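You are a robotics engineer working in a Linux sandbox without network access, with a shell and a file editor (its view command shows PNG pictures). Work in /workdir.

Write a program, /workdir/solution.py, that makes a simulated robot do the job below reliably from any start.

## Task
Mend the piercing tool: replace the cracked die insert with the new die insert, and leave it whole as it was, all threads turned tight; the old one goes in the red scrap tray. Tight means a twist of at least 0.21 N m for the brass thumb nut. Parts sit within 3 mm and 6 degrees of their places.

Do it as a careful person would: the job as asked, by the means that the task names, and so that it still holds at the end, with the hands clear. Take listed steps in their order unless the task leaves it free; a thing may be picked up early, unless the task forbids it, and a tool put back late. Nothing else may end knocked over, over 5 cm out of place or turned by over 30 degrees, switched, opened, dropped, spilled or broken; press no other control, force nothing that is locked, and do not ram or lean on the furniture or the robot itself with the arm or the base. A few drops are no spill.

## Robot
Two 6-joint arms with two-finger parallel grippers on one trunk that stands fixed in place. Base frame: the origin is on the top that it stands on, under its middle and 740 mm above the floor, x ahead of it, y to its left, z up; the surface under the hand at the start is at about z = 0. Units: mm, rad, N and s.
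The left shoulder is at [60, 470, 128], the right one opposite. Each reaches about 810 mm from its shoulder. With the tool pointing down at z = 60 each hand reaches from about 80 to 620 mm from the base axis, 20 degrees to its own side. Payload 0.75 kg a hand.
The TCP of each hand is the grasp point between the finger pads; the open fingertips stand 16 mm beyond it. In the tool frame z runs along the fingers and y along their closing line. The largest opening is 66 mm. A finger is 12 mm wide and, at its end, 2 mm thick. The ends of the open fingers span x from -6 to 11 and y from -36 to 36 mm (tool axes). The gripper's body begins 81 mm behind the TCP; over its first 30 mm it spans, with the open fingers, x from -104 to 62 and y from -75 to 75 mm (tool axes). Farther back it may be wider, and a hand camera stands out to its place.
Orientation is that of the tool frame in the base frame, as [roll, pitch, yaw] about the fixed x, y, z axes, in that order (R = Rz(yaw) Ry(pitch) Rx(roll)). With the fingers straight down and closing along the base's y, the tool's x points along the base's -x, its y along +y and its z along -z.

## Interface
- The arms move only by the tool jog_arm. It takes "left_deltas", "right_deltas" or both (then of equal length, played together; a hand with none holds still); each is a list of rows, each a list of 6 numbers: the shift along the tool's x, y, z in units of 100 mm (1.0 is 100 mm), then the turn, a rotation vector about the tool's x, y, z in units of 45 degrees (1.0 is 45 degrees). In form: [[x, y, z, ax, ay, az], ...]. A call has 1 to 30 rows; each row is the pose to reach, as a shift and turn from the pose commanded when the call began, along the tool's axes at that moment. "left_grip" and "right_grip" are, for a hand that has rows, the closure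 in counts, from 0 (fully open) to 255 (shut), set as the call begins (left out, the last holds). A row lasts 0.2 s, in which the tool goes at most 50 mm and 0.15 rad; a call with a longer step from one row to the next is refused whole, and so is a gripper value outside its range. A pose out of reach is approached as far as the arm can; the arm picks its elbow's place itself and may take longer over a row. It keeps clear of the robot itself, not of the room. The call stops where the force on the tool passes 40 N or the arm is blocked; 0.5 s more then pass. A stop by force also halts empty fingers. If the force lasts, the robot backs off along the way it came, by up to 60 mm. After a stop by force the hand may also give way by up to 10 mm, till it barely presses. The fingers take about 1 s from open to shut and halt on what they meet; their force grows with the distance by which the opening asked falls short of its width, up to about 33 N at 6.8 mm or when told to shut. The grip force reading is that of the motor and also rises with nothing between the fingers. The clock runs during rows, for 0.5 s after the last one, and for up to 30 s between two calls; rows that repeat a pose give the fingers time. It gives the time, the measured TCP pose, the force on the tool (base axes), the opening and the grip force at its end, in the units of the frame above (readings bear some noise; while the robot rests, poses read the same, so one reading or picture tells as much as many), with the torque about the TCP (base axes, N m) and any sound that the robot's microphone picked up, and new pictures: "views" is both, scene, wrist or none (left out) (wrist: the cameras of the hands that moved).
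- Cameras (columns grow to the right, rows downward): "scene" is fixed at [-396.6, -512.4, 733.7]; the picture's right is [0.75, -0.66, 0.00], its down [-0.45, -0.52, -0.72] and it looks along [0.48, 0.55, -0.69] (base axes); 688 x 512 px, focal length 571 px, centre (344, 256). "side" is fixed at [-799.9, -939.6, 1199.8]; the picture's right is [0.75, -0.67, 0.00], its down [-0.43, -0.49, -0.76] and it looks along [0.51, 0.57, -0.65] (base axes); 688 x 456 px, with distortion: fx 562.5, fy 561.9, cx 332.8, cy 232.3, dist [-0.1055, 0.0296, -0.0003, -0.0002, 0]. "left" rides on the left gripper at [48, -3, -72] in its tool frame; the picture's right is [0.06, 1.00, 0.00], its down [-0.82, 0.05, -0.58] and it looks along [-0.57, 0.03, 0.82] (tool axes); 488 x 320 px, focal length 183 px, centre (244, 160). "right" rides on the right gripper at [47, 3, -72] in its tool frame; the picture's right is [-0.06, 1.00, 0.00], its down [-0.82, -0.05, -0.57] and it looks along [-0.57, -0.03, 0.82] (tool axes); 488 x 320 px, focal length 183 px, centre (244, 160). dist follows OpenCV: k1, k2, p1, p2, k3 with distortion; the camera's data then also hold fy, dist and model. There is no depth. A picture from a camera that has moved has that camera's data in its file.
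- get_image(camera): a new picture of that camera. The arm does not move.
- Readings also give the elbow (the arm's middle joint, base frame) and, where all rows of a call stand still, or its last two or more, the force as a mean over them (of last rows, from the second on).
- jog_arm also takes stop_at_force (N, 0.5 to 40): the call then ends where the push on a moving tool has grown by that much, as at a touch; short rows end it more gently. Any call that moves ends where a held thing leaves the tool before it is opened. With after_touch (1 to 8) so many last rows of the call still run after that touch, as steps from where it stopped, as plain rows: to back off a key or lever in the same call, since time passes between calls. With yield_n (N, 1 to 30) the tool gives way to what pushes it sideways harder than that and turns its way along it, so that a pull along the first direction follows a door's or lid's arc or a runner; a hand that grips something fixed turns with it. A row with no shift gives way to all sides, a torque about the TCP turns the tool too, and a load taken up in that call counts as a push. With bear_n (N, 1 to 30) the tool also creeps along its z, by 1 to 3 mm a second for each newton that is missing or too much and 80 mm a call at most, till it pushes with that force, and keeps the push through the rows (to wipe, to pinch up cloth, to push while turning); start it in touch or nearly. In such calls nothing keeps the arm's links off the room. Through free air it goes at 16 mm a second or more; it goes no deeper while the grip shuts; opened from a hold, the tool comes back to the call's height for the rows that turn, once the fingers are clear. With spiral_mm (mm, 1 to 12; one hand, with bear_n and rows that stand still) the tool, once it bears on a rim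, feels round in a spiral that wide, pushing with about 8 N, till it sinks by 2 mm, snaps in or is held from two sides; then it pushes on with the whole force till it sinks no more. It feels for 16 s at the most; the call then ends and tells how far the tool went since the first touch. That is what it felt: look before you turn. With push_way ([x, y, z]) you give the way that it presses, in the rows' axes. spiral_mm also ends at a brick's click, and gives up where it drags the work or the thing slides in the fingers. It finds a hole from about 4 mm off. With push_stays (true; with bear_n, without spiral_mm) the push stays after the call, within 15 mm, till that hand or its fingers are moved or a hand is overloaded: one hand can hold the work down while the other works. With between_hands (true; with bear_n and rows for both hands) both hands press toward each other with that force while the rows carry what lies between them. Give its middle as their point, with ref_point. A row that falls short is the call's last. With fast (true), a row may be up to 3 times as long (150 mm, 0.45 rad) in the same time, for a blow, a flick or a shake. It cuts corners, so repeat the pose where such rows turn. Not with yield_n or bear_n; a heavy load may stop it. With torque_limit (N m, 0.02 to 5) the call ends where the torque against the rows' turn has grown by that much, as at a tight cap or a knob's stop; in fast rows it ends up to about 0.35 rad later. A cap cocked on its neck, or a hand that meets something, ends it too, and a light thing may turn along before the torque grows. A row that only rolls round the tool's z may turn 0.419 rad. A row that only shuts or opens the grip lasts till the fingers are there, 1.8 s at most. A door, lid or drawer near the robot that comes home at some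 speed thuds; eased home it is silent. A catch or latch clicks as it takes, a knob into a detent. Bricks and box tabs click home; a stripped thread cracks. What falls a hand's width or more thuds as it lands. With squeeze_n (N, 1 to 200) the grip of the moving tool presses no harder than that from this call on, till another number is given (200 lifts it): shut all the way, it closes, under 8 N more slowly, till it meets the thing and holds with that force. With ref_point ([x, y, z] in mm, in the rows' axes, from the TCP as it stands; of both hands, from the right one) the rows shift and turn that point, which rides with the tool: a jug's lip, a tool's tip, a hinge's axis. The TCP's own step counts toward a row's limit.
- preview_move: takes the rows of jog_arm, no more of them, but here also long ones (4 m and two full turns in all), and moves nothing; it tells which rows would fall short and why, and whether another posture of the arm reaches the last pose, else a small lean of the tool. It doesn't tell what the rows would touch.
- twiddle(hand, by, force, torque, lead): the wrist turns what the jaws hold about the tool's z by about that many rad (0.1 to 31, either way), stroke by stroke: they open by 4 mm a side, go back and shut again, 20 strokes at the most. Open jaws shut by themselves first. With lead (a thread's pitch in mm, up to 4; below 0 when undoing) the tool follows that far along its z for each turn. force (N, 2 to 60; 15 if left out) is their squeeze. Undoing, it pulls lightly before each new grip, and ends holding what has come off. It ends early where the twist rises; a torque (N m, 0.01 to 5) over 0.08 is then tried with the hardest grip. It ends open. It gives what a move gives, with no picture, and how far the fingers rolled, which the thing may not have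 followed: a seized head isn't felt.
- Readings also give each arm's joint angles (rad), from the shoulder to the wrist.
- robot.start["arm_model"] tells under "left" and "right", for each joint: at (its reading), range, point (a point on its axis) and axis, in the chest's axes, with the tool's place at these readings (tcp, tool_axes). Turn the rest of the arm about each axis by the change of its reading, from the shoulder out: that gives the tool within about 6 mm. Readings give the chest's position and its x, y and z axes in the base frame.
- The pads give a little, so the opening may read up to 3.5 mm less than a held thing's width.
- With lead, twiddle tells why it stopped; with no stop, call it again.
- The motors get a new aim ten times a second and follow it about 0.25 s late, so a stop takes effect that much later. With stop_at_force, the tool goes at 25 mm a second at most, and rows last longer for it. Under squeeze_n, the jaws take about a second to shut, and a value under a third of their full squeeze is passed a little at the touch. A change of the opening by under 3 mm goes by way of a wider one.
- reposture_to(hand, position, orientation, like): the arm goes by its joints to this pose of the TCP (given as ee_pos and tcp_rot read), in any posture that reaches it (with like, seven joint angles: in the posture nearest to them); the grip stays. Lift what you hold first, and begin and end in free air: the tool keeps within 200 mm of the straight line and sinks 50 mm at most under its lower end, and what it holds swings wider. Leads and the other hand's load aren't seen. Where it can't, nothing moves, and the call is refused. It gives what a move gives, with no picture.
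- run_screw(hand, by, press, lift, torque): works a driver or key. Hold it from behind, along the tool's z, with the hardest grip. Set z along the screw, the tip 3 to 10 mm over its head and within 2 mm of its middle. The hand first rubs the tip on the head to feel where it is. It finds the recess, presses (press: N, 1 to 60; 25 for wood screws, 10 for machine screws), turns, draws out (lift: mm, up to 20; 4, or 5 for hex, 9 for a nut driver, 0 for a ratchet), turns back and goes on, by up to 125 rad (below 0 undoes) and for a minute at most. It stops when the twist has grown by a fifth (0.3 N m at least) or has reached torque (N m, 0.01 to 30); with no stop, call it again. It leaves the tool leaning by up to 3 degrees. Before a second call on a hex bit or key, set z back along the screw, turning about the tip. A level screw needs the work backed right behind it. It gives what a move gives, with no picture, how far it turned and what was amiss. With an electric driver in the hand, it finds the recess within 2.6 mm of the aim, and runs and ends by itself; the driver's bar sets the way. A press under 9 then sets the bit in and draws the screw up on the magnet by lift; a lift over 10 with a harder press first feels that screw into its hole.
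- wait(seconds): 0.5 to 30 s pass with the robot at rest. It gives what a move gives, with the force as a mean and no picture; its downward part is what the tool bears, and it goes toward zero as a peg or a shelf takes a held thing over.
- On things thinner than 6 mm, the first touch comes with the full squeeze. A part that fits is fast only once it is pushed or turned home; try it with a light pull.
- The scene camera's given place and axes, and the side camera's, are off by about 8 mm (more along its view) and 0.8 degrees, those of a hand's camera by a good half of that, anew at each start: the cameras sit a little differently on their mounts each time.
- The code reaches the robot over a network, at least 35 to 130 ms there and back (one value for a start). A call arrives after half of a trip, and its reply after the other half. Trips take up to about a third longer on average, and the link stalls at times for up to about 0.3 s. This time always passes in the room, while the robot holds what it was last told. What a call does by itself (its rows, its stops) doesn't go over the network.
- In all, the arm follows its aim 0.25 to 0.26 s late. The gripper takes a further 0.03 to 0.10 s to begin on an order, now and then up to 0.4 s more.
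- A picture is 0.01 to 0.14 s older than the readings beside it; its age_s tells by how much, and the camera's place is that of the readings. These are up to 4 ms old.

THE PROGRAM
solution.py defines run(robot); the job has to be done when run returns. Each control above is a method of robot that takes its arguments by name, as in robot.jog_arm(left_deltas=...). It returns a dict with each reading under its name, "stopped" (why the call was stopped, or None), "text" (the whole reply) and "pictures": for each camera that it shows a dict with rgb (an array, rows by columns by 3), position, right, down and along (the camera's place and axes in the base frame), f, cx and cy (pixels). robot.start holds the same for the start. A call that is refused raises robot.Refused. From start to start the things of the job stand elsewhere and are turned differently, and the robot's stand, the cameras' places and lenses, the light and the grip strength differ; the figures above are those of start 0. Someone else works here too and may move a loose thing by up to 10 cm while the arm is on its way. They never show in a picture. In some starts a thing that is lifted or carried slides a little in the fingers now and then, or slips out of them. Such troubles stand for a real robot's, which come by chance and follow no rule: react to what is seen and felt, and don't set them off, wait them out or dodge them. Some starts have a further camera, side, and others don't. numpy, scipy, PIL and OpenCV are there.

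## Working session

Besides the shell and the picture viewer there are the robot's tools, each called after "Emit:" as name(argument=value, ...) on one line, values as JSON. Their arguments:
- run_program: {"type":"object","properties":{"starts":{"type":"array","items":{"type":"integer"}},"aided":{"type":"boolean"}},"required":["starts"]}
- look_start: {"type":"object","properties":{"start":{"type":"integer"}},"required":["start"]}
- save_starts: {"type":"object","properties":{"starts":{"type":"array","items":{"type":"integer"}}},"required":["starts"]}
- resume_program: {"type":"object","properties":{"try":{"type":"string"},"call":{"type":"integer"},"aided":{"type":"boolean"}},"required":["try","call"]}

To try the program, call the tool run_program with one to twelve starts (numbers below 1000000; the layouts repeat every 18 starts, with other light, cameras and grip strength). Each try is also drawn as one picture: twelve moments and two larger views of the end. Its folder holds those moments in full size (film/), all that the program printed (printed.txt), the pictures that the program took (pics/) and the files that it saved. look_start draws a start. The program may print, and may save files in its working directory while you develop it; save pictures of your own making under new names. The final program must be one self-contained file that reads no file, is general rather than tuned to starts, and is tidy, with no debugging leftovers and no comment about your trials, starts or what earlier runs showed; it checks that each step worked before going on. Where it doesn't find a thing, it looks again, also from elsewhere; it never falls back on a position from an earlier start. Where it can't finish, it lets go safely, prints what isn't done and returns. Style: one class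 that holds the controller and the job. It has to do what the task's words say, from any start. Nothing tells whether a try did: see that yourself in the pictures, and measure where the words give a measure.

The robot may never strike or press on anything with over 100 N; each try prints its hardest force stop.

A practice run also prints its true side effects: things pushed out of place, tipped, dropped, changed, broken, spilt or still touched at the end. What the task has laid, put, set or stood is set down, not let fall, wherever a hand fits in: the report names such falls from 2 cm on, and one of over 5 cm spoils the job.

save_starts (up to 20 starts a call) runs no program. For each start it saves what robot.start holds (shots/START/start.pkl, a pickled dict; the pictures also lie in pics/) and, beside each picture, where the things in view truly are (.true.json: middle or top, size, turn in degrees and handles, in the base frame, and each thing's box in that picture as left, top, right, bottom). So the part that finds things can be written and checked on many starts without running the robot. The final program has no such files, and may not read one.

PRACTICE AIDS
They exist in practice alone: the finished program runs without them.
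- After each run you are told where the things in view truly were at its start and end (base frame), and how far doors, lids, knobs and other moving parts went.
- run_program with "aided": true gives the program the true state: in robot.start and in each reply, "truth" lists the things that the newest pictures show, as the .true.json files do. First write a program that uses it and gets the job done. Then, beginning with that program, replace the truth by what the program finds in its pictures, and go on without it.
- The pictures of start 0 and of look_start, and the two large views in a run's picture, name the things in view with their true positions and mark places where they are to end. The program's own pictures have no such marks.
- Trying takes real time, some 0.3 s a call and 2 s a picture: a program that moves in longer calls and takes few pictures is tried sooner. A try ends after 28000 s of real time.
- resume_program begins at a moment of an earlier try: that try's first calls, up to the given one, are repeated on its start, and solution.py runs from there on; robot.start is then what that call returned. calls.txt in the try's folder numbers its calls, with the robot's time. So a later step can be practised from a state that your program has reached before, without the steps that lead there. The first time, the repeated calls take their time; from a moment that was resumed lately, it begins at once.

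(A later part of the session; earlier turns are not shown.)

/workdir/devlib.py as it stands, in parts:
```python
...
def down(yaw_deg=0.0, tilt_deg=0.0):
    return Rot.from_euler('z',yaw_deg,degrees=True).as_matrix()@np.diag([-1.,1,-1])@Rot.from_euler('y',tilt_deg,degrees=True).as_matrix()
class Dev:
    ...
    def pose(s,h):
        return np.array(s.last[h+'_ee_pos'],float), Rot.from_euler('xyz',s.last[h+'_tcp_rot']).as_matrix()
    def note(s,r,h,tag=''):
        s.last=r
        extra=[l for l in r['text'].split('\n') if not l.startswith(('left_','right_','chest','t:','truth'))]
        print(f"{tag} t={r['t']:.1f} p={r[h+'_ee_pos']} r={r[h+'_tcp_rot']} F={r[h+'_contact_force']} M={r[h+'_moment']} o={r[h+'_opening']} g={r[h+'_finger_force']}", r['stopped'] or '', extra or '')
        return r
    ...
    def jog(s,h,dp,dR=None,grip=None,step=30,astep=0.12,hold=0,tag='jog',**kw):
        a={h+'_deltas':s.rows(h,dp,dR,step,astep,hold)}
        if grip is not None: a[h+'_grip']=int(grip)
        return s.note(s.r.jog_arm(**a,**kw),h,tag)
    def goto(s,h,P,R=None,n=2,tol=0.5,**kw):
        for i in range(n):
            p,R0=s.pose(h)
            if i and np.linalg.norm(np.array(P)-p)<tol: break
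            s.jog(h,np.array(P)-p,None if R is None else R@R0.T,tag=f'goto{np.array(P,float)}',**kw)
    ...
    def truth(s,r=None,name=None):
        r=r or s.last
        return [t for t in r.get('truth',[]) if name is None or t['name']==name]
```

```bash
cd /workdir; ls runs/004_start2 runs/004_start2/*/; cut -c1-330 runs/004_start2/printed.txt | sed 's/\["right joints allow a turn about the tool.s z of:/[/' | head -75
```

```text
runs/004_start2:
calls.txt
film
film.png
pics
printed.txt
s01.pkl
s02.pkl
s03.pkl
s04.pkl
s05.pkl
s06.pkl
s07.pkl
s08.pkl
solution.py

runs/004_start2/film/:
00_0s.png
01_5s.png
02_11s.png
03_18s.png
04_18s.png
05_24s.png
06_36s.png
07_41s.png
08_46s.png
09_52s.png
10_57s.png
11_58s.png

runs/004_start2/pics/:
000_left.json
000_left.png
000_right.json
000_right.png
000_scene.json
000_scene.png
000_side.json
000_side.png
007_right.json
007_right.png
012_right.json
012_right.png
018_right.json
018_right.png
023_right.json
023_right.png
024_scene.json
024_scene.png
030_right.json
030_right.png
035_right.json
035_right.png
037_right.json
037_right.png
/workdir/runs/004_start2 ['.link', 'solution.py', 'printed.txt', 'pics'] True 2 3.13.15 (main, Aug  5 2026, 12:25:43) [GCC 15.3.0]
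['Refused', 'start']
[{'name': 'new die insert', 'centre': [96.0, -181.0, 9.0], 'size': [56.0, 36.0, 18.0], 'yaw': 156.0, 'tilt': 0, 'foot_top_z': [0.0, 18.0]}, {'name': 'stripper plate', 'centre': [180.0, -50.0, 53.0], 'size': [140.0, 36.0, 12.0], 'yaw': -90.0, 'tilt': 0, 'foot_top_z': [47.0, 59.0]}, {'name': 'piercing
goto[ 250. -150.  260.] t=1.4 p=[249.3, -150.0, 265.7] r=[3.134, 0.007, -3.138] F=[2.1, 3.0, 8.2] M=[-0.19, 0.22, 0.02] o=66.0 g=0.0  [ [1.92, -4.014]"]
goto[ 250. -150.  260.] t=2.3 p=[249.4, -149.3, 259.5] r=[3.14, 0.005, 3.138] F=[-0.1, 1.0, 5.5] M=[-0.16, 0.09, 0.01] o=66.0 g=0.1  [ [1.92, -4.014]"]
goto[180. -50. 200.] t=3.9 p=[181.2, -54.6, 194.9] r=[-3.12, -0.004, -3.142] F=[-4.0, -17.3, -6.4] M=[-0.33, 0.0, 0.06] o=66.0 g=0.0  [ [1.745, -4.189]"]
goto[180. -50. 200.] t=4.7 p=[180.0, -49.4, 198.8] r=[-3.141, -0.002, -3.142] F=[-4.1, -17.3, -7.1] M=[-0.16, -0.09, -0.01] o=66.0 g=0.1  [ [1.745, -4.363]"]
goto[180. -50. 200.] t=5.5 p=[180.1, -48.4, 199.7] r=[3.136, -0.002, -3.14] F=[-3.4, -14.5, -6.4] M=[-0.06, -0.02, 0.01] o=66.0 g=0.1  [ [1.745, -4.363]"]
['stopped', 'text', 'taken', 'truth', 'pictures'] taken
goto[180. -50. 125.] t=6.7 p=[179.4, -47.9, 130.8] r=[3.13, 0.002, -3.142] F=[1.5, 3.8, 6.3] M=[-0.23, 0.08, 0.03] o=66.0 g=0.0  [ [1.745, -4.363]"]
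goto[180. -50. 125.] t=7.5 p=[179.7, -49.1, 124.9] r=[3.138, 0.003, -3.142] F=[1.5, 4.0, 5.1] M=[-0.07, 0.13, -0.02] o=66.0 g=0.0  [ [1.745, -4.363]"]
goto[180. -50. 125.] t=8.3 p=[179.3, -50.4, 123.4] r=[-3.14, 0.002, -3.14] F=[1.7, 5.7, 5.4] M=[-0.26, 0.19, -0.01] o=66.0 g=0.0  [ [1.745, -4.363]"]
goto[180. -50. 125.] t=9.0 p=[179.3, -51.4, 123.0] r=[-3.136, -0.004, -3.14] F=[-2.6, -8.3, -2.0] M=[0.28, -0.2, 0.01] o=66.0 g=0.0  [ [1.745, -4.363]"]
goto[ 180. -105.  110.] t=10.6 p=[176.5, -83.4, 107.0] r=[3.103, -0.009, -3.135] F=[-3.9, -9.0, -5.9] M=[0.39, -0.09, 0.05] o=66.0 g=0.2 stopped in row 2 (right hand): the force on the tool passed its limit at 40 N (the readings are from after the stop); the commanded pose is now the measured one ["right joints allow a turn abou
goto[ 180. -105.  110.] t=11.7 p=[174.5, -84.7, 107.7] r=[3.094, -0.01, -3.131] F=[-0.4, 3.0, -1.2] M=[-0.34, -0.02, 0.05] o=66.0 g=0.2 stopped in row 1 (right hand): the force on the tool passed its limit at 40 N (the readings are from after the stop); the commanded pose is now the measured one ["right joints allow a turn about
goto[ 180. -105.  110.] t=12.9 p=[174.2, -84.8, 108.7] r=[3.094, -0.008, -3.128] F=[0.5, 6.9, 1.9] M=[-0.26, 0.03, 0.1] o=66.0 g=0.4 stopped in row 1 (right hand): the force on the tool passed its limit at 40 N (the readings are from after the stop); the commanded pose is now the measured one ["right joints allow a turn about th
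goto[ 180. -105.  110.] t=13.6 p=[174.0, -88.2, 109.7] r=[3.107, -0.009, -3.126] F=[3.2, 38.0, -3.8] M=[0.8, -0.15, 0.05] o=66.0 g=0.4  [ [1.745, -4.189]", 'stops so far: 3, the hardest at 40 N']
goto[ 180. -105.  120.] t=14.4 p=[174.1, -86.6, 110.2] r=[3.096, -0.009, -3.128] F=[0.6, 4.9, -0.2] M=[-0.18, -0.01, 0.03] o=66.0 g=0.6 stopped in row 1 (right hand): the force on the tool passed its limit at 40 N (the readings are from after the stop); the commanded pose is now the measured one ["right joints allow a turn about
goto[ 180. -105.  120.] t=17.6 p=[180.1, -103.7, 113.4] r=[3.135, -0.019, -1.573] F=[4.8, 15.4, -0.9] M=[0.3, -0.08, -0.06] o=66.0 g=0.1  [ [3.316, -2.618]", 'stops so far: 4, the hardest at 40 N']
goto[ 180. -105.  120.] t=18.3 p=[180.1, -105.4, 120.2] r=[-3.142, -0.007, -1.571] F=[4.5, 15.2, 0.3] M=[-0.01, 0.1, -0.01] o=66.0 g=0.1  [ [3.316, -2.618]", 'stops so far: 4, the hardest at 40 N']
goto[ 180. -105.  120.] t=21.6 p=[179.8, -106.6, 121.1] r=[-3.136, -0.002, -0.176] F=[2.8, 10.8, 0.7] M=[0.01, 0.03, -0.04] o=66.0 g=0.1  [ [4.712, -1.222]", 'stops so far: 4, the hardest at 40 N']
goto[ 180. -105.  120.] t=22.4 p=[179.6, -107.5, 121.2] r=[-3.14, -0.002, -0.169] F=[-2.3, -5.2, -6.0] M=[0.25, -0.16, -0.06] o=66.0 g=0.1  [ [4.712, -1.222]", 'stops so far: 4, the hardest at 40 N']
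goto[ 180. -105.  120.] t=23.3 p=[180.2, -106.2, 123.2] r=[-3.136, -0.002, -0.174] F=[-4.2, -12.3, -4.6] M=[0.15, -0.06, 0.01] o=66.0 g=0.1  [ [4.712, -1.222]", 'stops so far: 4, the hardest at 40 N']
goto[ 180. -105.  120.] t=24.2 p=[179.6, -104.8, 122.9] r=[-3.133, 0.002, -0.174] F=[-3.4, -11.6, -1.8] M=[-0.02, -0.11, 0.01] o=66.0 g=0.0  [ [4.712, -1.222]", 'stops so far: 4, the hardest at 40 N']
goto[ 180. -150.  120.] t=27.2 p=[181.1, -145.0, 113.7] r=[3.138, -0.016, -1.562] F=[5.3, 13.8, 0.0] M=[0.1, -0.18, 0.03] o=66.0 g=0.0  [ [3.316, -2.618]", 'stops so far: 4, the hardest at 40 N']
goto[ 180. -150.  120.] t=28.0 p=[179.4, -151.1, 120.5] r=[-3.141, 0.002, -1.574] F=[4.4, 14.0, 1.5] M=[-0.35, 0.0, 0.05] o=66.0 g=0.0  [ [3.316, -2.618]", 'stops so far: 4, the hardest at 40 N']
jog t=30.4 p=[179.4, -152.0, 120.3] r=[-3.14, -0.002, -1.578] F=[4.9, 11.4, -0.4] M=[-0.14, 0.17, -0.02] o=0.0 g=26.4  [ [3.316, -2.618]", 'stops so far: 4, the hardest at 40 N']
jog t=33.2 p=[179.8, -152.4, 120.1] r=[-3.136, -0.002, -1.578] F=[2.8, 2.6, 0.3] M=[-0.02, 0.16, -0.02] o=32.9 g=0.1  [ [3.316, -2.618]", 'stops so far: 4, the hardest at 40 N']
jog t=34.1 p=[179.4, -152.3, 120.1] r=[3.14, 0.0, -1.576] F=[1.8, 6.8, -2.0] M=[0.03, -0.11, 0.03] o=32.9 g=0.2  [ [3.316, -2.618]", 'stops so far: 4, the hardest at 40 N']
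jog t=34.9 p=[179.4, -152.3, 120.2] r=[3.14, 0.0, -1.576] F=[0.8, 4.2, -4.9] M=[0.27, -0.22, 0.01] o=32.9 g=0.0  [ [3.316, -2.618]", 'stops so far: 4, the hardest at 40 N']
jog t=35.6 p=[180.5, -152.7, 120.4] r=[3.14, 0.0, -1.576] F=[1.6, 9.0, -1.7] M=[-0.01, -0.08, 0.02] o=32.9 g=0.1  [ [3.316, -2.618]", 'stops so far: 4, the hardest at 40 N']
jog t=36.4 p=[180.6, -152.7, 120.5] r=[3.14, 0.0, -1.576] F=[0.8, 6.8, -2.5] M=[-0.01, -0.1, 0.02] o=32.9 g=0.0  [ [3.316, -2.618]", 'stops so far: 4, the hardest at 40 N']
jog t=37.2 p=[181.4, -152.9, 120.7] r=[3.14, 0.0, -1.578] F=[-0.2, 1.2, -4.2] M=[0.06, -0.12, 0.05] o=32.9 g=0.1  [ [3.316, -2.618]", 'stops so far: 4, the hardest at 40 N']
jog t=38.0 p=[182.0, -153.2, 120.7] r=[3.14, 0.0, -1.578] F=[-1.5, 1.5, -4.0] M=[0.13, -0.12, -0.01] o=32.9 g=0.2  [ [3.316, -2.618]", 'stops so far: 4, the hardest at 40 N']
jog t=38.7 p=[182.1, -153.2, 120.8] r=[3.14, 0.002, -1.578] F=[2.2, 6.1, 0.0] M=[-0.19, -0.03, 0.04] o=32.9 g=0.1  [ [3.316, -2.618]", 'stops so far: 4, the hardest at 40 N']
jog t=39.5 p=[182.0, -153.2, 120.9] r=[3.14, 0.002, -1.578] F=[2.1, 6.0, -1.4] M=[-0.15, -0.02, 0.07] o=32.9 g=0.1  [ [3.316, -2.618]", 'stops so far: 4, the hardest at 40 N']
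jog t=40.3 p=[182.0, -153.2, 120.9] r=[3.14, 0.002, -1.578] F=[2.4, 5.8, -0.6] M=[-0.18, -0.04, 0.02] o=32.9 g=0.0  [ [3.316, -2.618]", 'stops so far: 4, the hardest at 40 N']
jog t=41.1 p=[182.0, -153.3, 120.9] r=[3.14, 0.002, -1.578] F=[2.3, 6.1, -0.5] M=[-0.19, -0.03, 0.05] o=32.9 g=0.0  [ [3.316, -2.618]", 'stops so far: 4, the hardest at 40 N']
jog t=41.8 p=[181.5, -152.9, 121.1] r=[3.14, 0.002, -1.578] F=[3.8, 5.1, -0.7] M=[-0.16, -0.04, 0.05] o=32.9 g=0.1  [ [3.316, -2.618]", 'stops so far: 4, the hardest at 40 N']
jog t=42.6 p=[181.4, -152.9, 121.1] r=[3.14, 0.002, -1.578] F=[5.0, 8.9, 0.0] M=[-0.13, -0.08, 0.05] o=32.9 g=0.1  [ [3.316, -2.618]", 'stops so far: 4, the hardest at 40 N']
jog t=43.4 p=[180.6, -153.0, 120.9] r=[3.14, 0.002, -1.578] F=[2.6, 5.9, -0.2] M=[-0.09, -0.01, 0.05] o=32.9 g=0.1  [ [3.316, -2.618]", 'stops so far: 4, the hardest at 40 N']
jog t=44.2 p=[180.1, -152.8, 120.9] r=[3.14, 0.002, -1.578] F=[3.6, 7.6, 0.0] M=[-0.13, -0.01, 0.06] o=32.9 g=0.2  [ [3.316, -2.618]", 'stops so far: 4, the hardest at 40 N']
jog t=44.9 p=[179.6, -152.6, 121.0] r=[3.14, 0.001, -1.576] F=[3.7, 5.4, -0.8] M=[-0.06, -0.01, 0.06] o=32.9 g=0.0  [ [3.316, -2.618]", 'stops so far: 4, the hardest at 40 N']
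jog t=45.7 p=[179.5, -152.6, 121.1] r=[3.14, 0.001, -1.576] F=[2.4, 5.1, -1.7] M=[-0.09, -0.03, 0.05] o=32.9 g=0.1  [ [3.316, -2.618]", 'stops so far: 4, the hardest at 40 N']
jog t=46.5 p=[179.2, -152.5, 121.1] r=[3.14, 0.001, -1.576] F=[3.7, 5.8, -3.1] M=[0.18, -0.13, 0.03] o=32.9 g=0.1  [ [3.316, -2.618]", 'stops so far: 4, the hardest at 40 N']
jog t=47.3 p=[178.4, -152.8, 121.0] r=[3.14, 0.0, -1.576] F=[3.0, 5.7, -5.0] M=[0.31, -0.16, 0.01] o=32.9 g=0.1  [ [3.316, -2.618]", 'stops so far: 4, the hardest at 40 N']
jog t=48.0 p=[178.0, -153.4, 121.3] r=[3.138, -0.004, -1.576] F=[1.6, 2.1, -6.1] M=[0.29, -0.16, 0.05] o=32.9 g=0.1  [ [3.316, -2.618]", 'stops so far: 4, the hardest at 40 N']
jog t=48.8 p=[177.7, -153.9, 121.6] r=[3.139, -0.007, -1.576] F=[1.3, 0.7, -7.6] M=[0.27, -0.12, 0.02] o=32.9 g=0.1  [ [3.316, -2.618]", 'stops so far: 4, the hardest at 40 N']
jog t=49.6 p=[177.7, -154.6, 121.6] r=[3.137, -0.009, -1.576] F=[0.2, 0.0, -9.3] M=[0.25, -0.15, 0.03] o=32.9 g=0.2  [ [3.316, -2.618]", 'stops so far: 4, the hardest at 40 N']
jog t=50.4 p=[177.3, -155.0, 122.6] r=[3.136, -0.011, -1.576] F=[0.8, -0.9, -9.3] M=[0.28, -0.13, 0.0] o=32.9 g=0.2  [ [3.316, -2.618]", 'stops so far: 4, the hardest at 40 N']
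jog t=51.1 p=[177.3, -154.8, 122.9] r=[3.136, -0.009, -1.576] F=[0.3, 0.9, -6.0] M=[-0.03, -0.02, 0.06] o=32.9 g=0.0  [ [3.316, -2.618]", 'stops so far: 4, the hardest at 40 N']
jog t=51.9 p=[177.7, -154.2, 123.2] r=[3.138, -0.007, -1.576] F=[0.7, 2.9, -3.0] M=[-0.33, 0.07, 0.0] o=32.9 g=0.1  [ [3.316, -2.618]", 'stops so far: 4, the hardest at 40 N']
jog t=52.7 p=[177.9, -153.7, 123.3] r=[3.138, -0.003, -1.576] F=[1.0, 1.0, -3.0] M=[-0.35, 0.05, -0.01] o=32.9 g=0.1  [ [3.316, -2.618]", 'stops so far: 4, the hardest at 40 N']
jog t=53.4 p=[178.1, -153.2, 123.5] r=[3.14, 0.0, -1.576] F=[2.3, 7.3, -0.5] M=[-0.33, 0.1, -0.01] o=32.9 g=0.1  [ [3.316, -2.618]", 'stops so far: 4, the hardest at 40 N']
jog t=54.2 p=[178.3, -152.7, 123.5] r=[3.14, 0.001, -1.576] F=[3.9, 7.9, 0.7] M=[-0.3, 0.07, 0.05] o=32.9 g=0.0  [ [3.316, -2.618]", 'stops so far: 4, the hardest at 40 N']
jog t=55.0 p=[178.4, -152.0, 123.4] r=[3.141, 0.005, -1.576] F=[3.2, 9.4, 2.6] M=[-0.34, 0.07, 0.01] o=32.9 g=0.0  [ [3.316, -2.618]", 'stops so far: 4, the hardest at 40 N']
jog t=55.8 p=[178.4, -152.0, 123.3] r=[3.141, 0.005, -1.576] F=[3.9, 11.0, 3.1] M=[-0.3, 0.06, 0.04] o=32.9 g=0.0  [ [3.316, -2.618]", 'stops so far: 4, the hardest at 40 N']
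jog t=56.5 p=[178.4, -151.9, 122.7] r=[-3.142, 0.009, -1.576] F=[3.5, 10.0, 3.7] M=[-0.33, 0.07, 0.02] o=32.9 g=0.2  [ [3.316, -2.618]", 'stops so far: 4, the hardest at 40 N']
jog t=57.3 p=[178.6, -151.4, 122.6] r=[-3.14, 0.011, -1.576] F=[3.1, 6.9, 3.5] M=[-0.33, 0.08, 0.01] o=32.9 g=0.1  [ [3.316, -2.618]", 'stops so far: 4, the hardest at 40 N']
jog t=58.1 p=[178.5, -151.6, 122.2] r=[-3.14, 0.011, -1.576] F=[3.2, 9.3, 4.6] M=[-0.3, 0.07, 0.01] o=32.9 g=0.2  [ [3.316, -2.618]", 'stops so far: 4, the hardest at 40 N']
{'stopped': None, 'text': 'every row is in reach', 'every row is in reach': '', 'pictures': {}}
```

View /workdir/runs/004_start2/film.png

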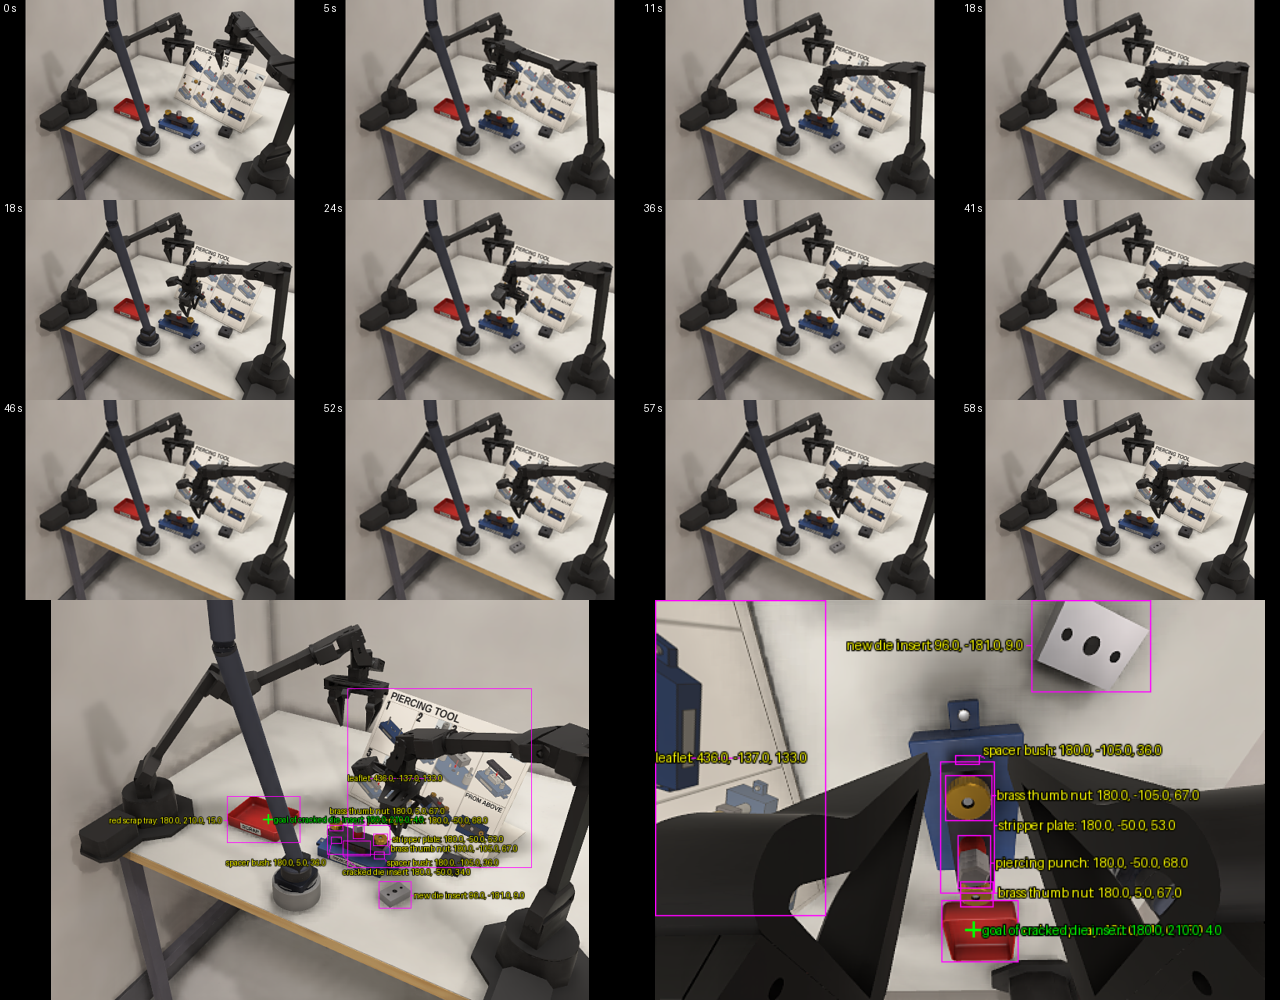

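```bash
cd /workdir; cat > mont.py <<'E'
import cv2,sys,numpy as np
def mont(ims,cols=2,k=1.0,out='v/a.png'):
    ims=[cv2.resize(i,None,fx=k,fy=k,interpolation=cv2.INTER_CUBIC if k>1 else cv2.INTER_AREA) if k!=1 else i for i in ims]
    H=max(i.shape[0] for i in ims);W=max(i.shape[1] for i in ims)
    ims=[np.pad(i,((0,H-i.shape[0]),(0,W-i.shape[1]),(0,0))) for i in ims]
    while len(ims)%cols: ims.append(ims[0]*0)
    cv2.imwrite(out,np.vstack([np.hstack(ims[i:i+cols]) for i in range(0,len(ims),cols)]))
if __name__=='__main__':
    ims=[]
    for f in sys.argv[3:]:
        i=cv2.imread(f); cv2.putText(i,f.split('/')[-1][:-4],(3,12),0,0.4,(0,200,0),1); ims.append(i)
    mont(ims,int(sys.argv[1]),float(sys.argv[2]))
E
cd runs/004_start2/pics; cd /workdir; python3 mont.py 2 2 runs/004_start2/pics/{007,012,023,030,035,037}_right.png
```

```text
(no output)
```

View /workdir/v/a.png

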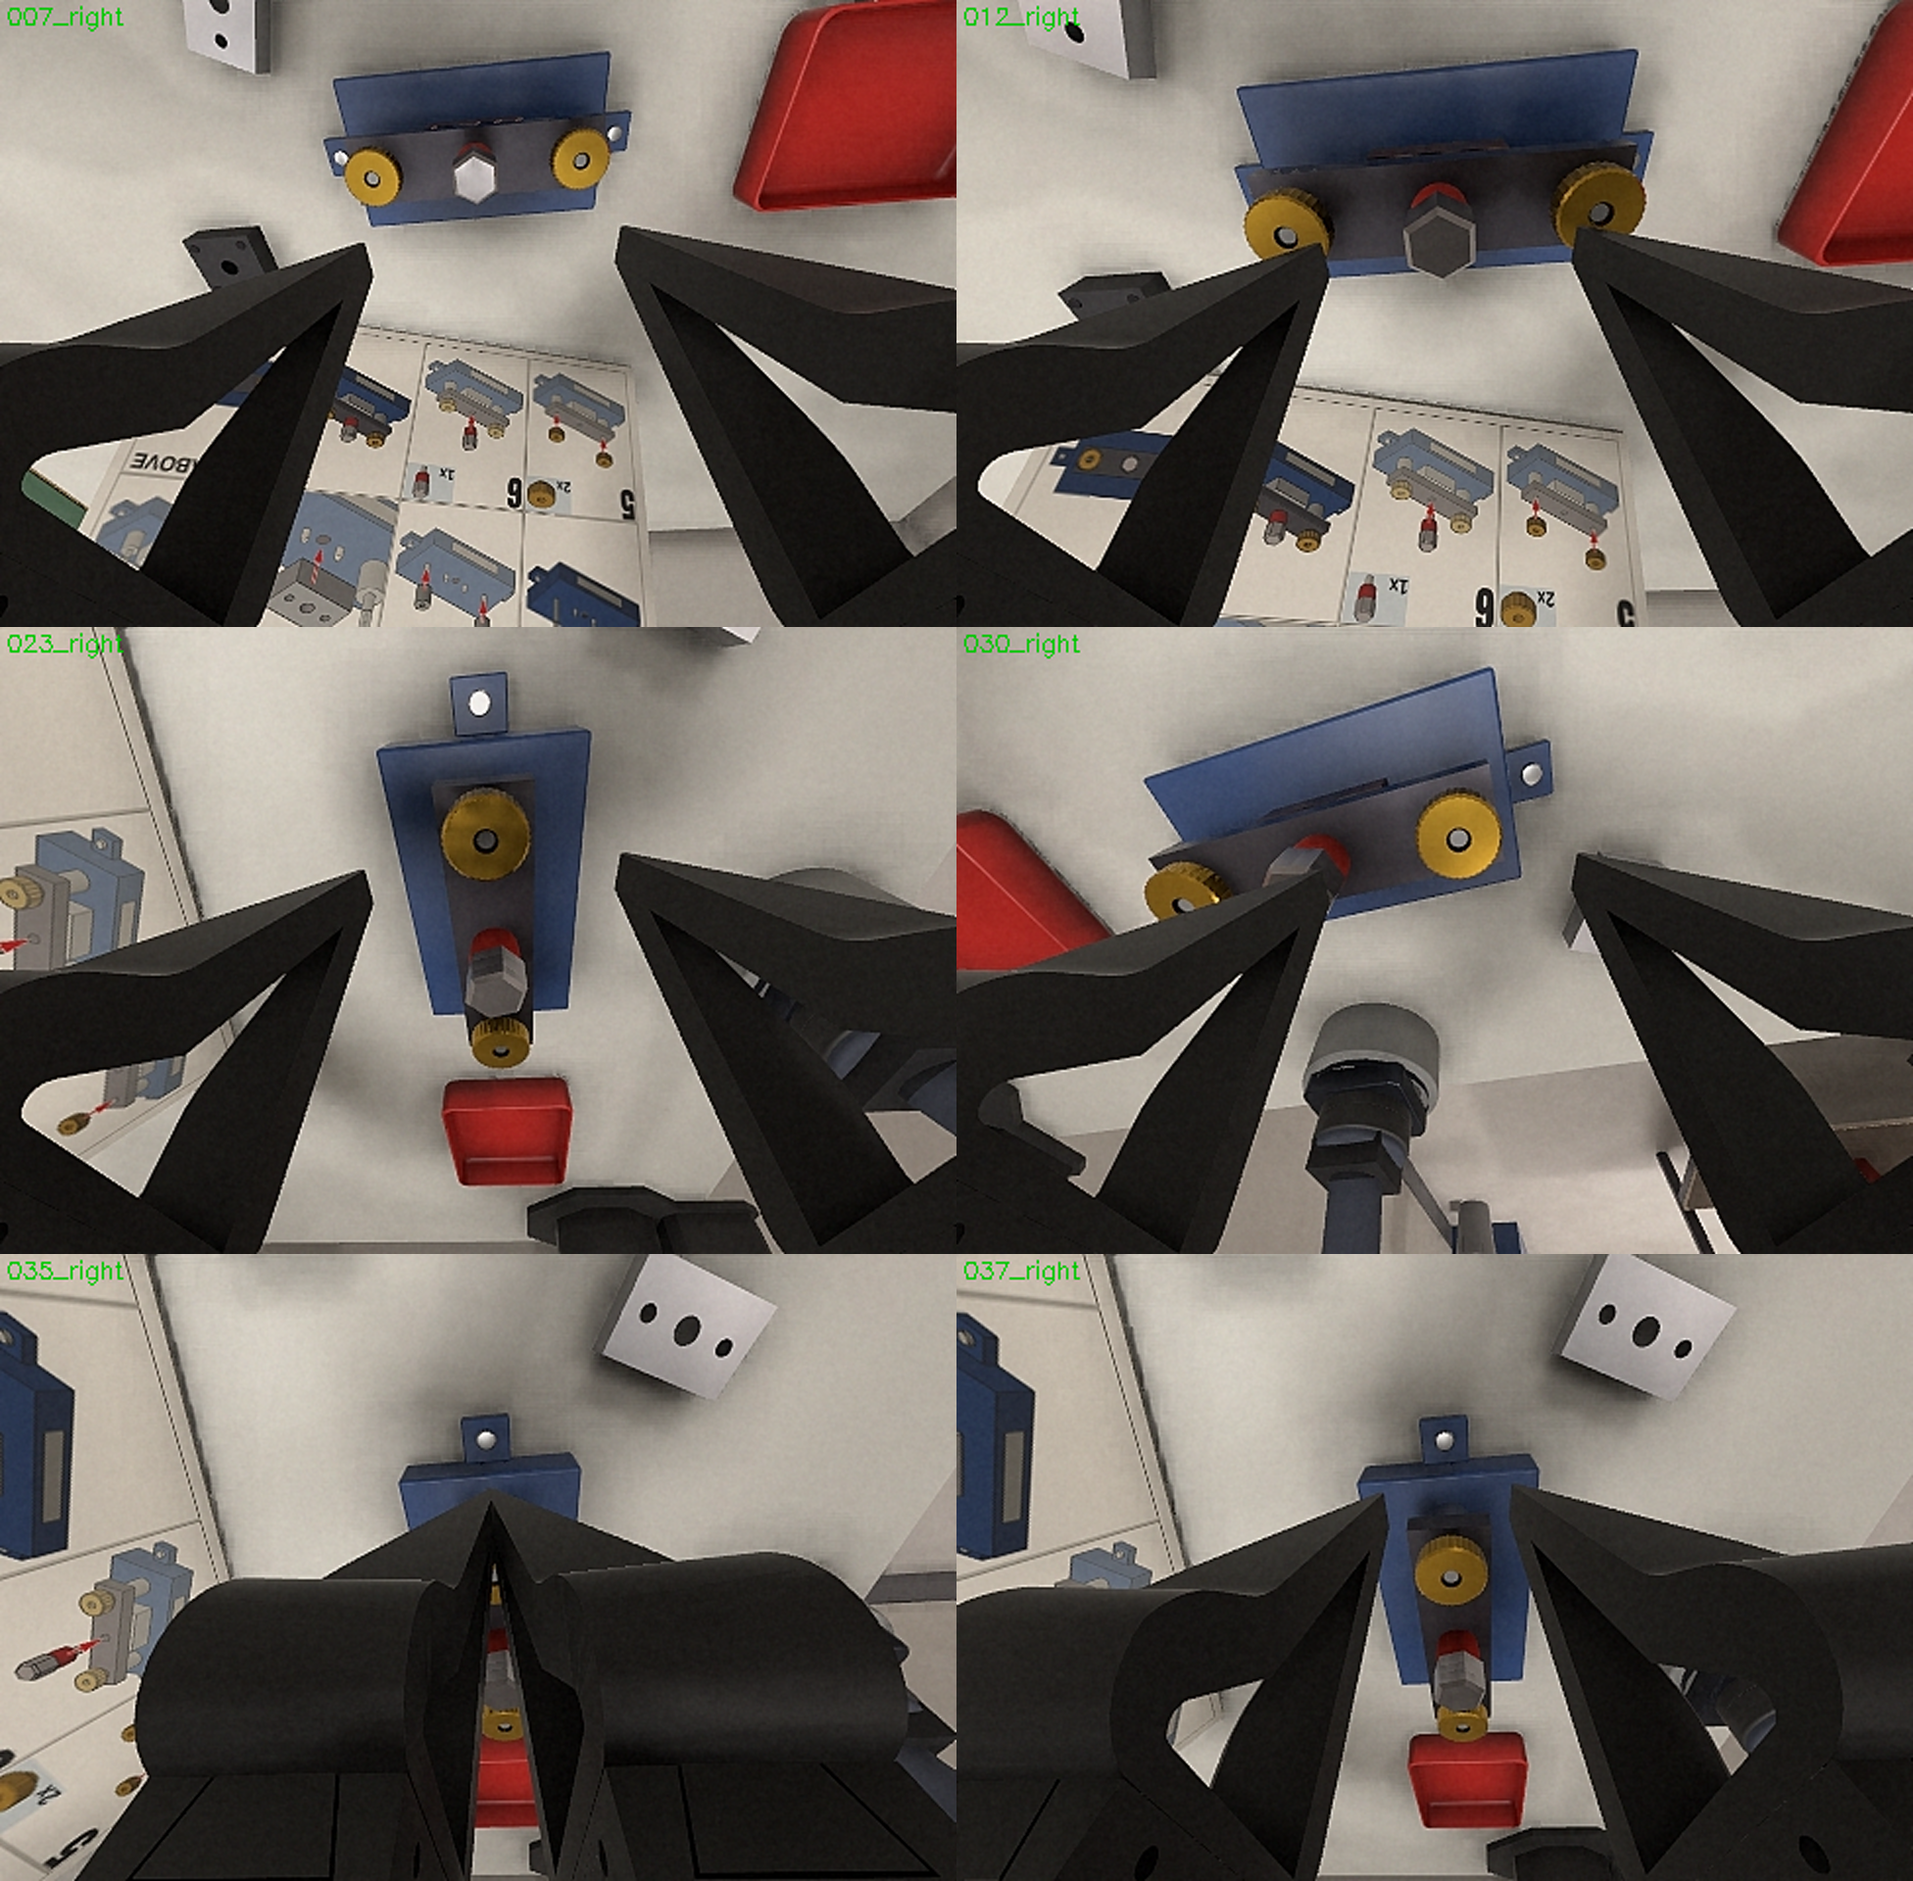

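```bash
cd /workdir; cat > chk.py <<'E'
import pickle,numpy as np,cv2
from scipy.spatial.transform import Rotation as Rot
np.set_printoptions(precision=3,suppress=True,linewidth=200)
for h in('left','right'):
  L=[]
  for s in range(36):
    d=pickle.load(open(f'shots/{s}/start.pkl','rb'))
    p=np.array(d[h+'_ee_pos']);R=Rot.from_euler('xyz',d[h+'_tcp_rot']).as_matrix();c=d['pictures'][h]
    L.append(np.r_[R.T@(c['position']-p),R.T@c['right'],R.T@c['along']])
  print(h,np.mean(L,0),np.std(L,0))
from mont import mont
a=cv2.imread('runs/004_start2/pics/023_right.png');b=cv2.imread('runs/004_start2/pics/037_right.png')
g=lambda i:(255*(i/255.)**0.45).astype('u1')
mont([g(a)[90:],g(b)[90:]],1,4)
E
python3 chk.py
```

```text
left [ 47.277  -2.856 -71.983   0.06    0.998   0.     -0.574   0.034   0.818] [1.034 0.364 1.288 0.001 0.    0.001 0.001 0.001 0.001]
right [ 47.368   2.689 -71.645  -0.06    0.998   0.     -0.574  -0.035   0.818] [0.758 0.7   0.159 0.001 0.    0.001 0.001 0.001 0.001]
```

View /workdir/v/a.png

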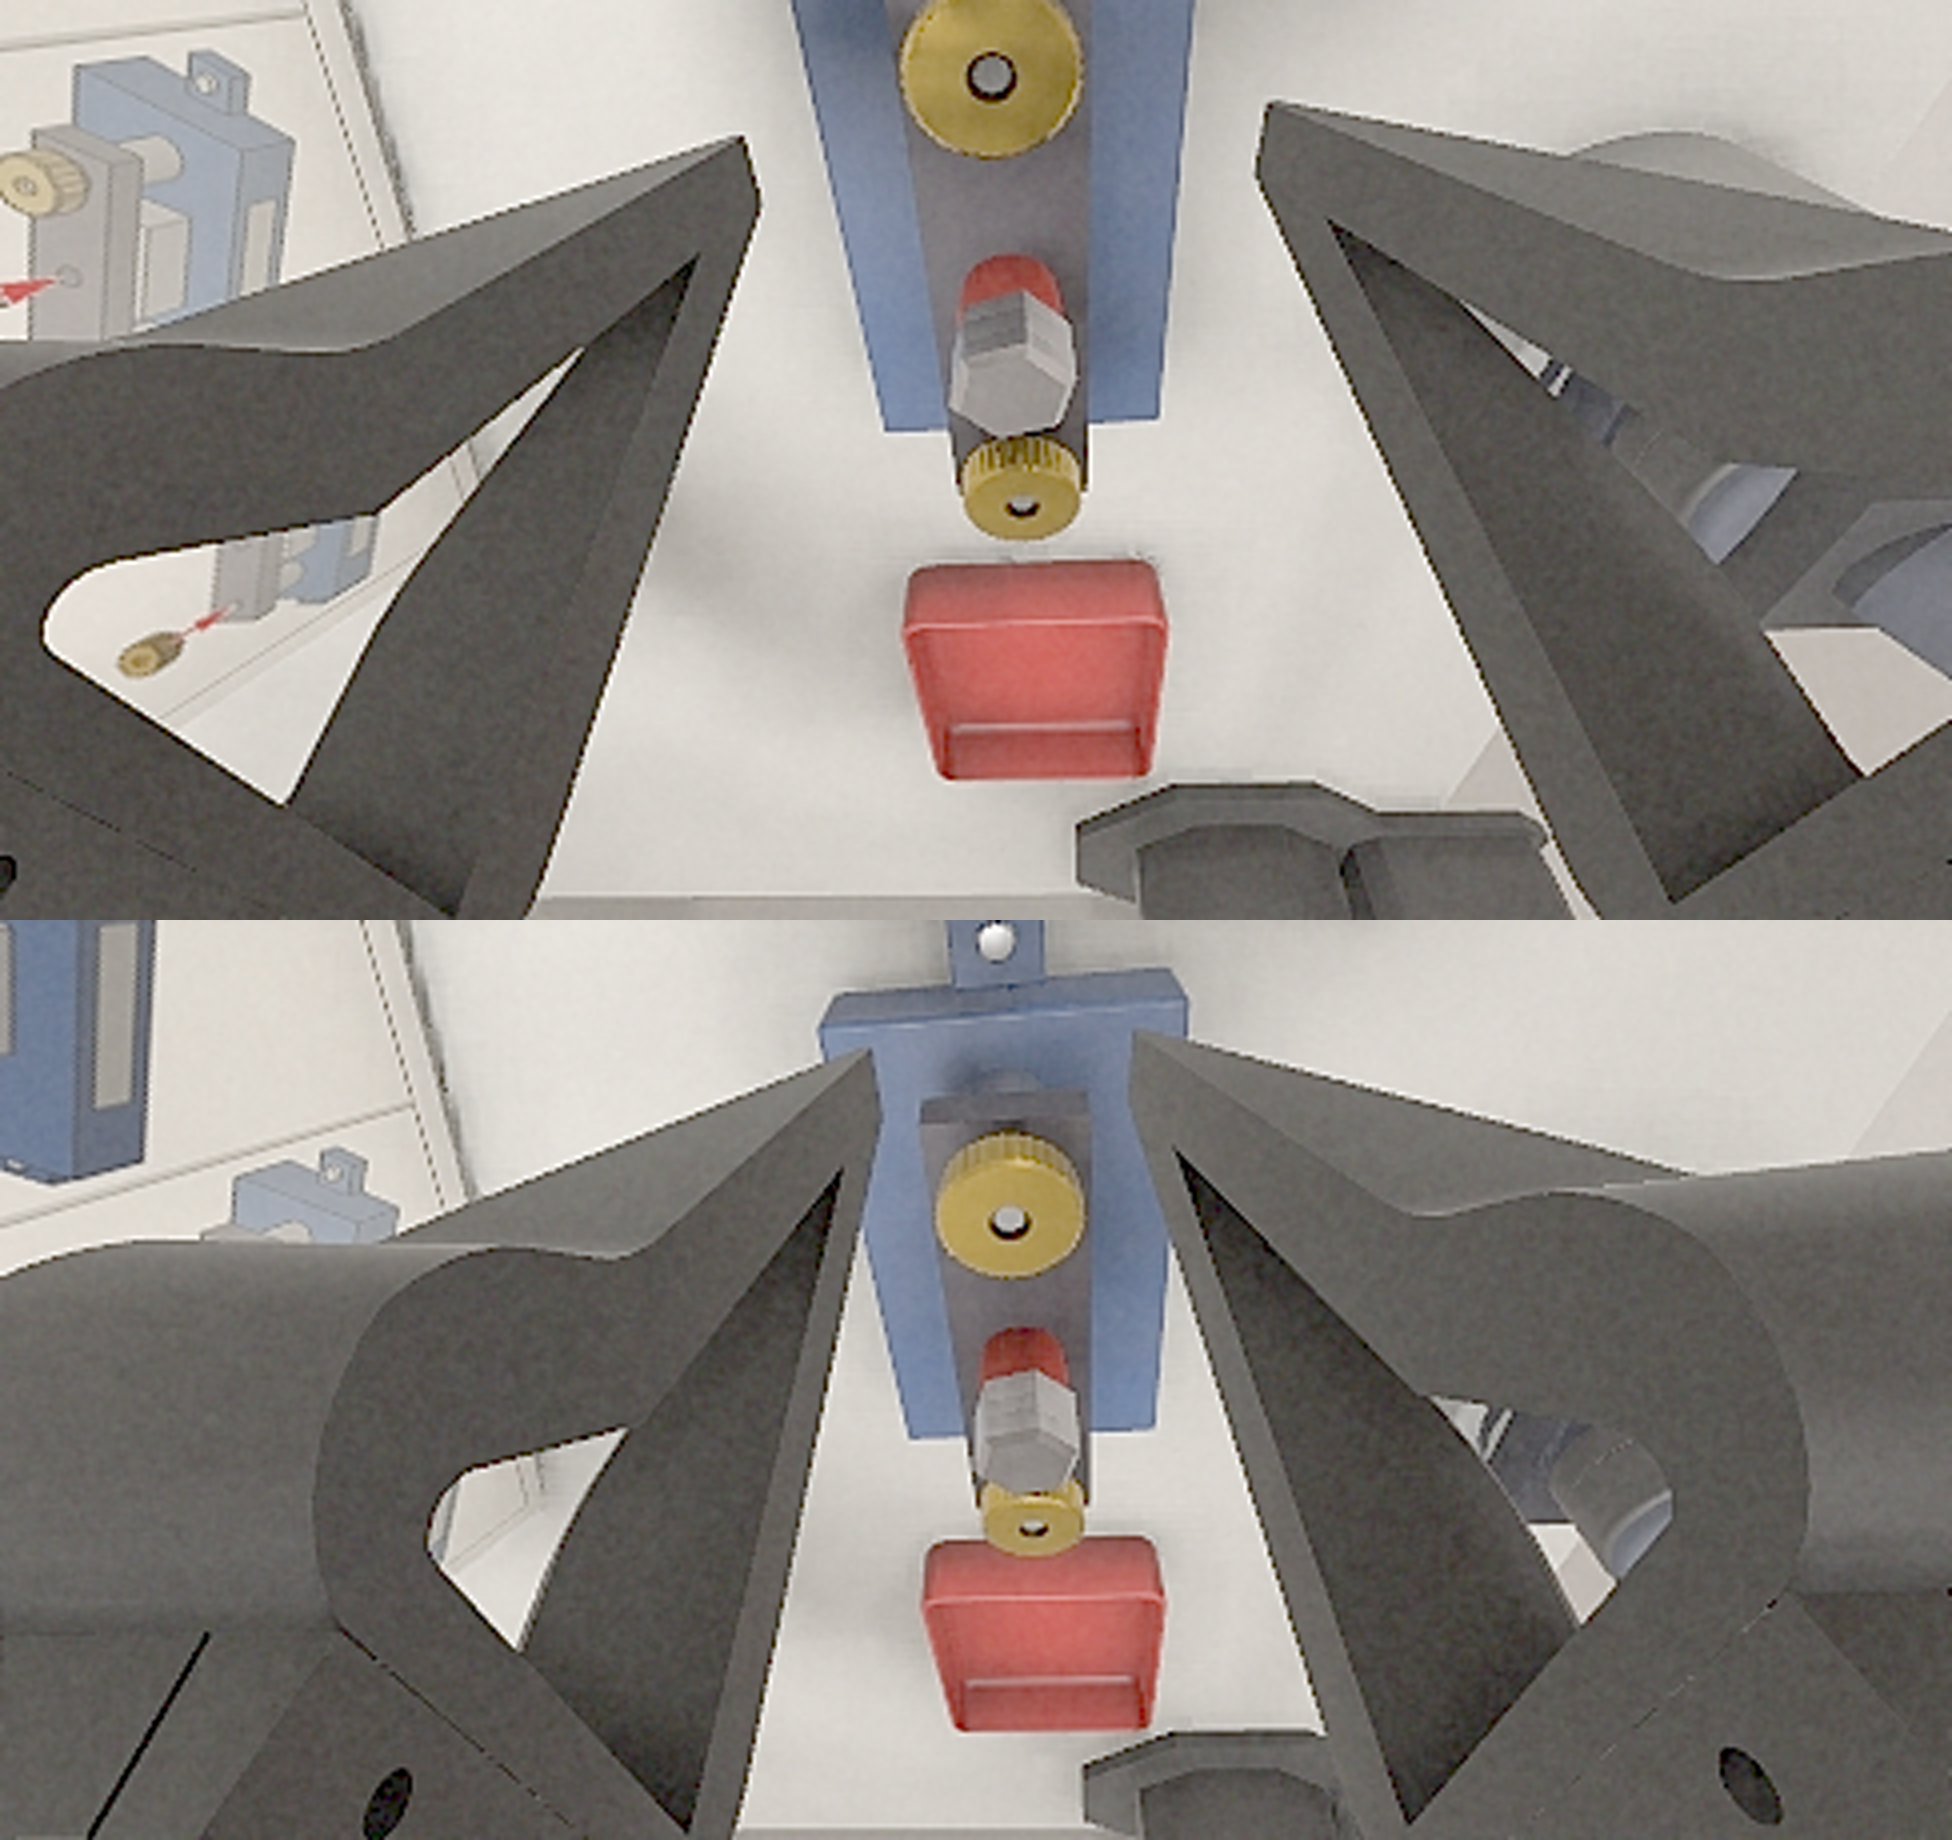

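```bash
cd /workdir; cat > rec.py <<'E'
import pickle as _pk, atexit as _ae
class Rec:
    """development wrapper: logs every call and reply (pictures without pixels)"""
    def __init__(s,robot):
        s._r=robot; s.start=robot.start; s.Refused=robot.Refused; s._f=open('log.pkl','wb'); s.count=0; s._put('start',{},robot.start)
    def _put(s,name,kw,r):
        r=dict(r); r['pictures']={c:{k:v for k,v in p.items() if k!='rgb'} for c,p in r.get('pictures',{}).items()}
        _pk.dump((s.count,name,kw,r),s._f); s._f.flush()
    def __getattr__(s,name):
        def call(**kw):
            s.count+=1
            r=getattr(s._r,name)(**kw); s._put(name,kw,r); return r
        return call
E
cat > logs.py <<'E'
import pickle,cv2,glob,os,numpy as np
np.set_printoptions(precision=2,suppress=True,linewidth=220)
def rundir(run):
    run=str(run)
    return run if os.path.isdir(run) else glob.glob(f'/workdir/runs/{int(run):03d}_*')[0]
def load(run):
    run=rundir(run); L=[]
    with open(run+'/log.pkl','rb') as f:
        while True:
            try: L.append(pickle.load(f))
            except (EOFError,pickle.UnpicklingError): break
    return L
def pic(run,entry,cam):
    p=dict(entry[3]['pictures'][cam]); p['rgb']=cv2.imread(f'{rundir(run)}/pics/{entry[0]:03d}_{cam}.png')[:,:,::-1].copy(); return p
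E
cat > exp2.py <<'E'
def run(robot):
    robot=Rec(robot); d=Dev(robot)
    c=np.array(d.truth(name='stripper plate')[0]['centre']); c[2]=0
    rng=np.random.default_rng(int(robot.start['left_ee_pos'][1]*10))
    for h,sg in(('left',1),('right',-1)):
        p,_=d.pose(h); d.goto(h,[p[0]-80,p[1]+sg*60,310],down(0),n=1)
        d.goto(h,[200,sg*300,260],down(0),n=1)
    for h,sg in(('left',1),('right',-1)):
        d.goto(h,[330,sg*420,200],down(0),n=1)
        d.goto(h,[330,sg*420,60],down(0,25),n=1)
        for g in (0,45,90,135,180,220):
            d.jog(h,[0,0,0],grip=g,views='wrist')
        d.goto(h,[300,sg*400,200],down(0),n=1,grip=0)
        d.goto(h,[200,sg*300,220],down(0),n=1)
        for k in range(14):
            P=c+[rng.uniform(-40,40),sg*rng.uniform(-30,130),rng.uniform(135,190)]
            d.goto(h,P,down(-sg*rng.uniform(-20,190),rng.uniform(-1,1)*(12 if k%3==2 else 0)),n=1,hold=2,views='wrist')
        d.goto(h,c+[0,sg*55,160],down(-sg*90),n=1,hold=2,views='wrist')
        for ax,st in ((0,1.5),(1,2),(2,3)):
            for n,s in ((4,1),(8,-1),(8,1),(4,-1)):
                for i in range(n):
                    v=np.zeros(3); v[ax]=s*st; d.jog(h,v,**({'views':'wrist'} if (i==n-1 and n==8) else {}))
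        for ax in range(3):
            for n,s in ((3,1),(6,-1),(3,1)):
                for i in range(n):
                    v=np.zeros(3); v[ax]=s*0.012; d.jog(h,[0,0,0],Rot.from_rotvec(v).as_matrix())
        for i in range(4): d.note(robot.wait(seconds=2),h)
        d.goto(h,[200,sg*300,260],down(0),n=1)
E
cat devlib.py rec.py exp2.py > solution.py
```

```text
(no output)
```

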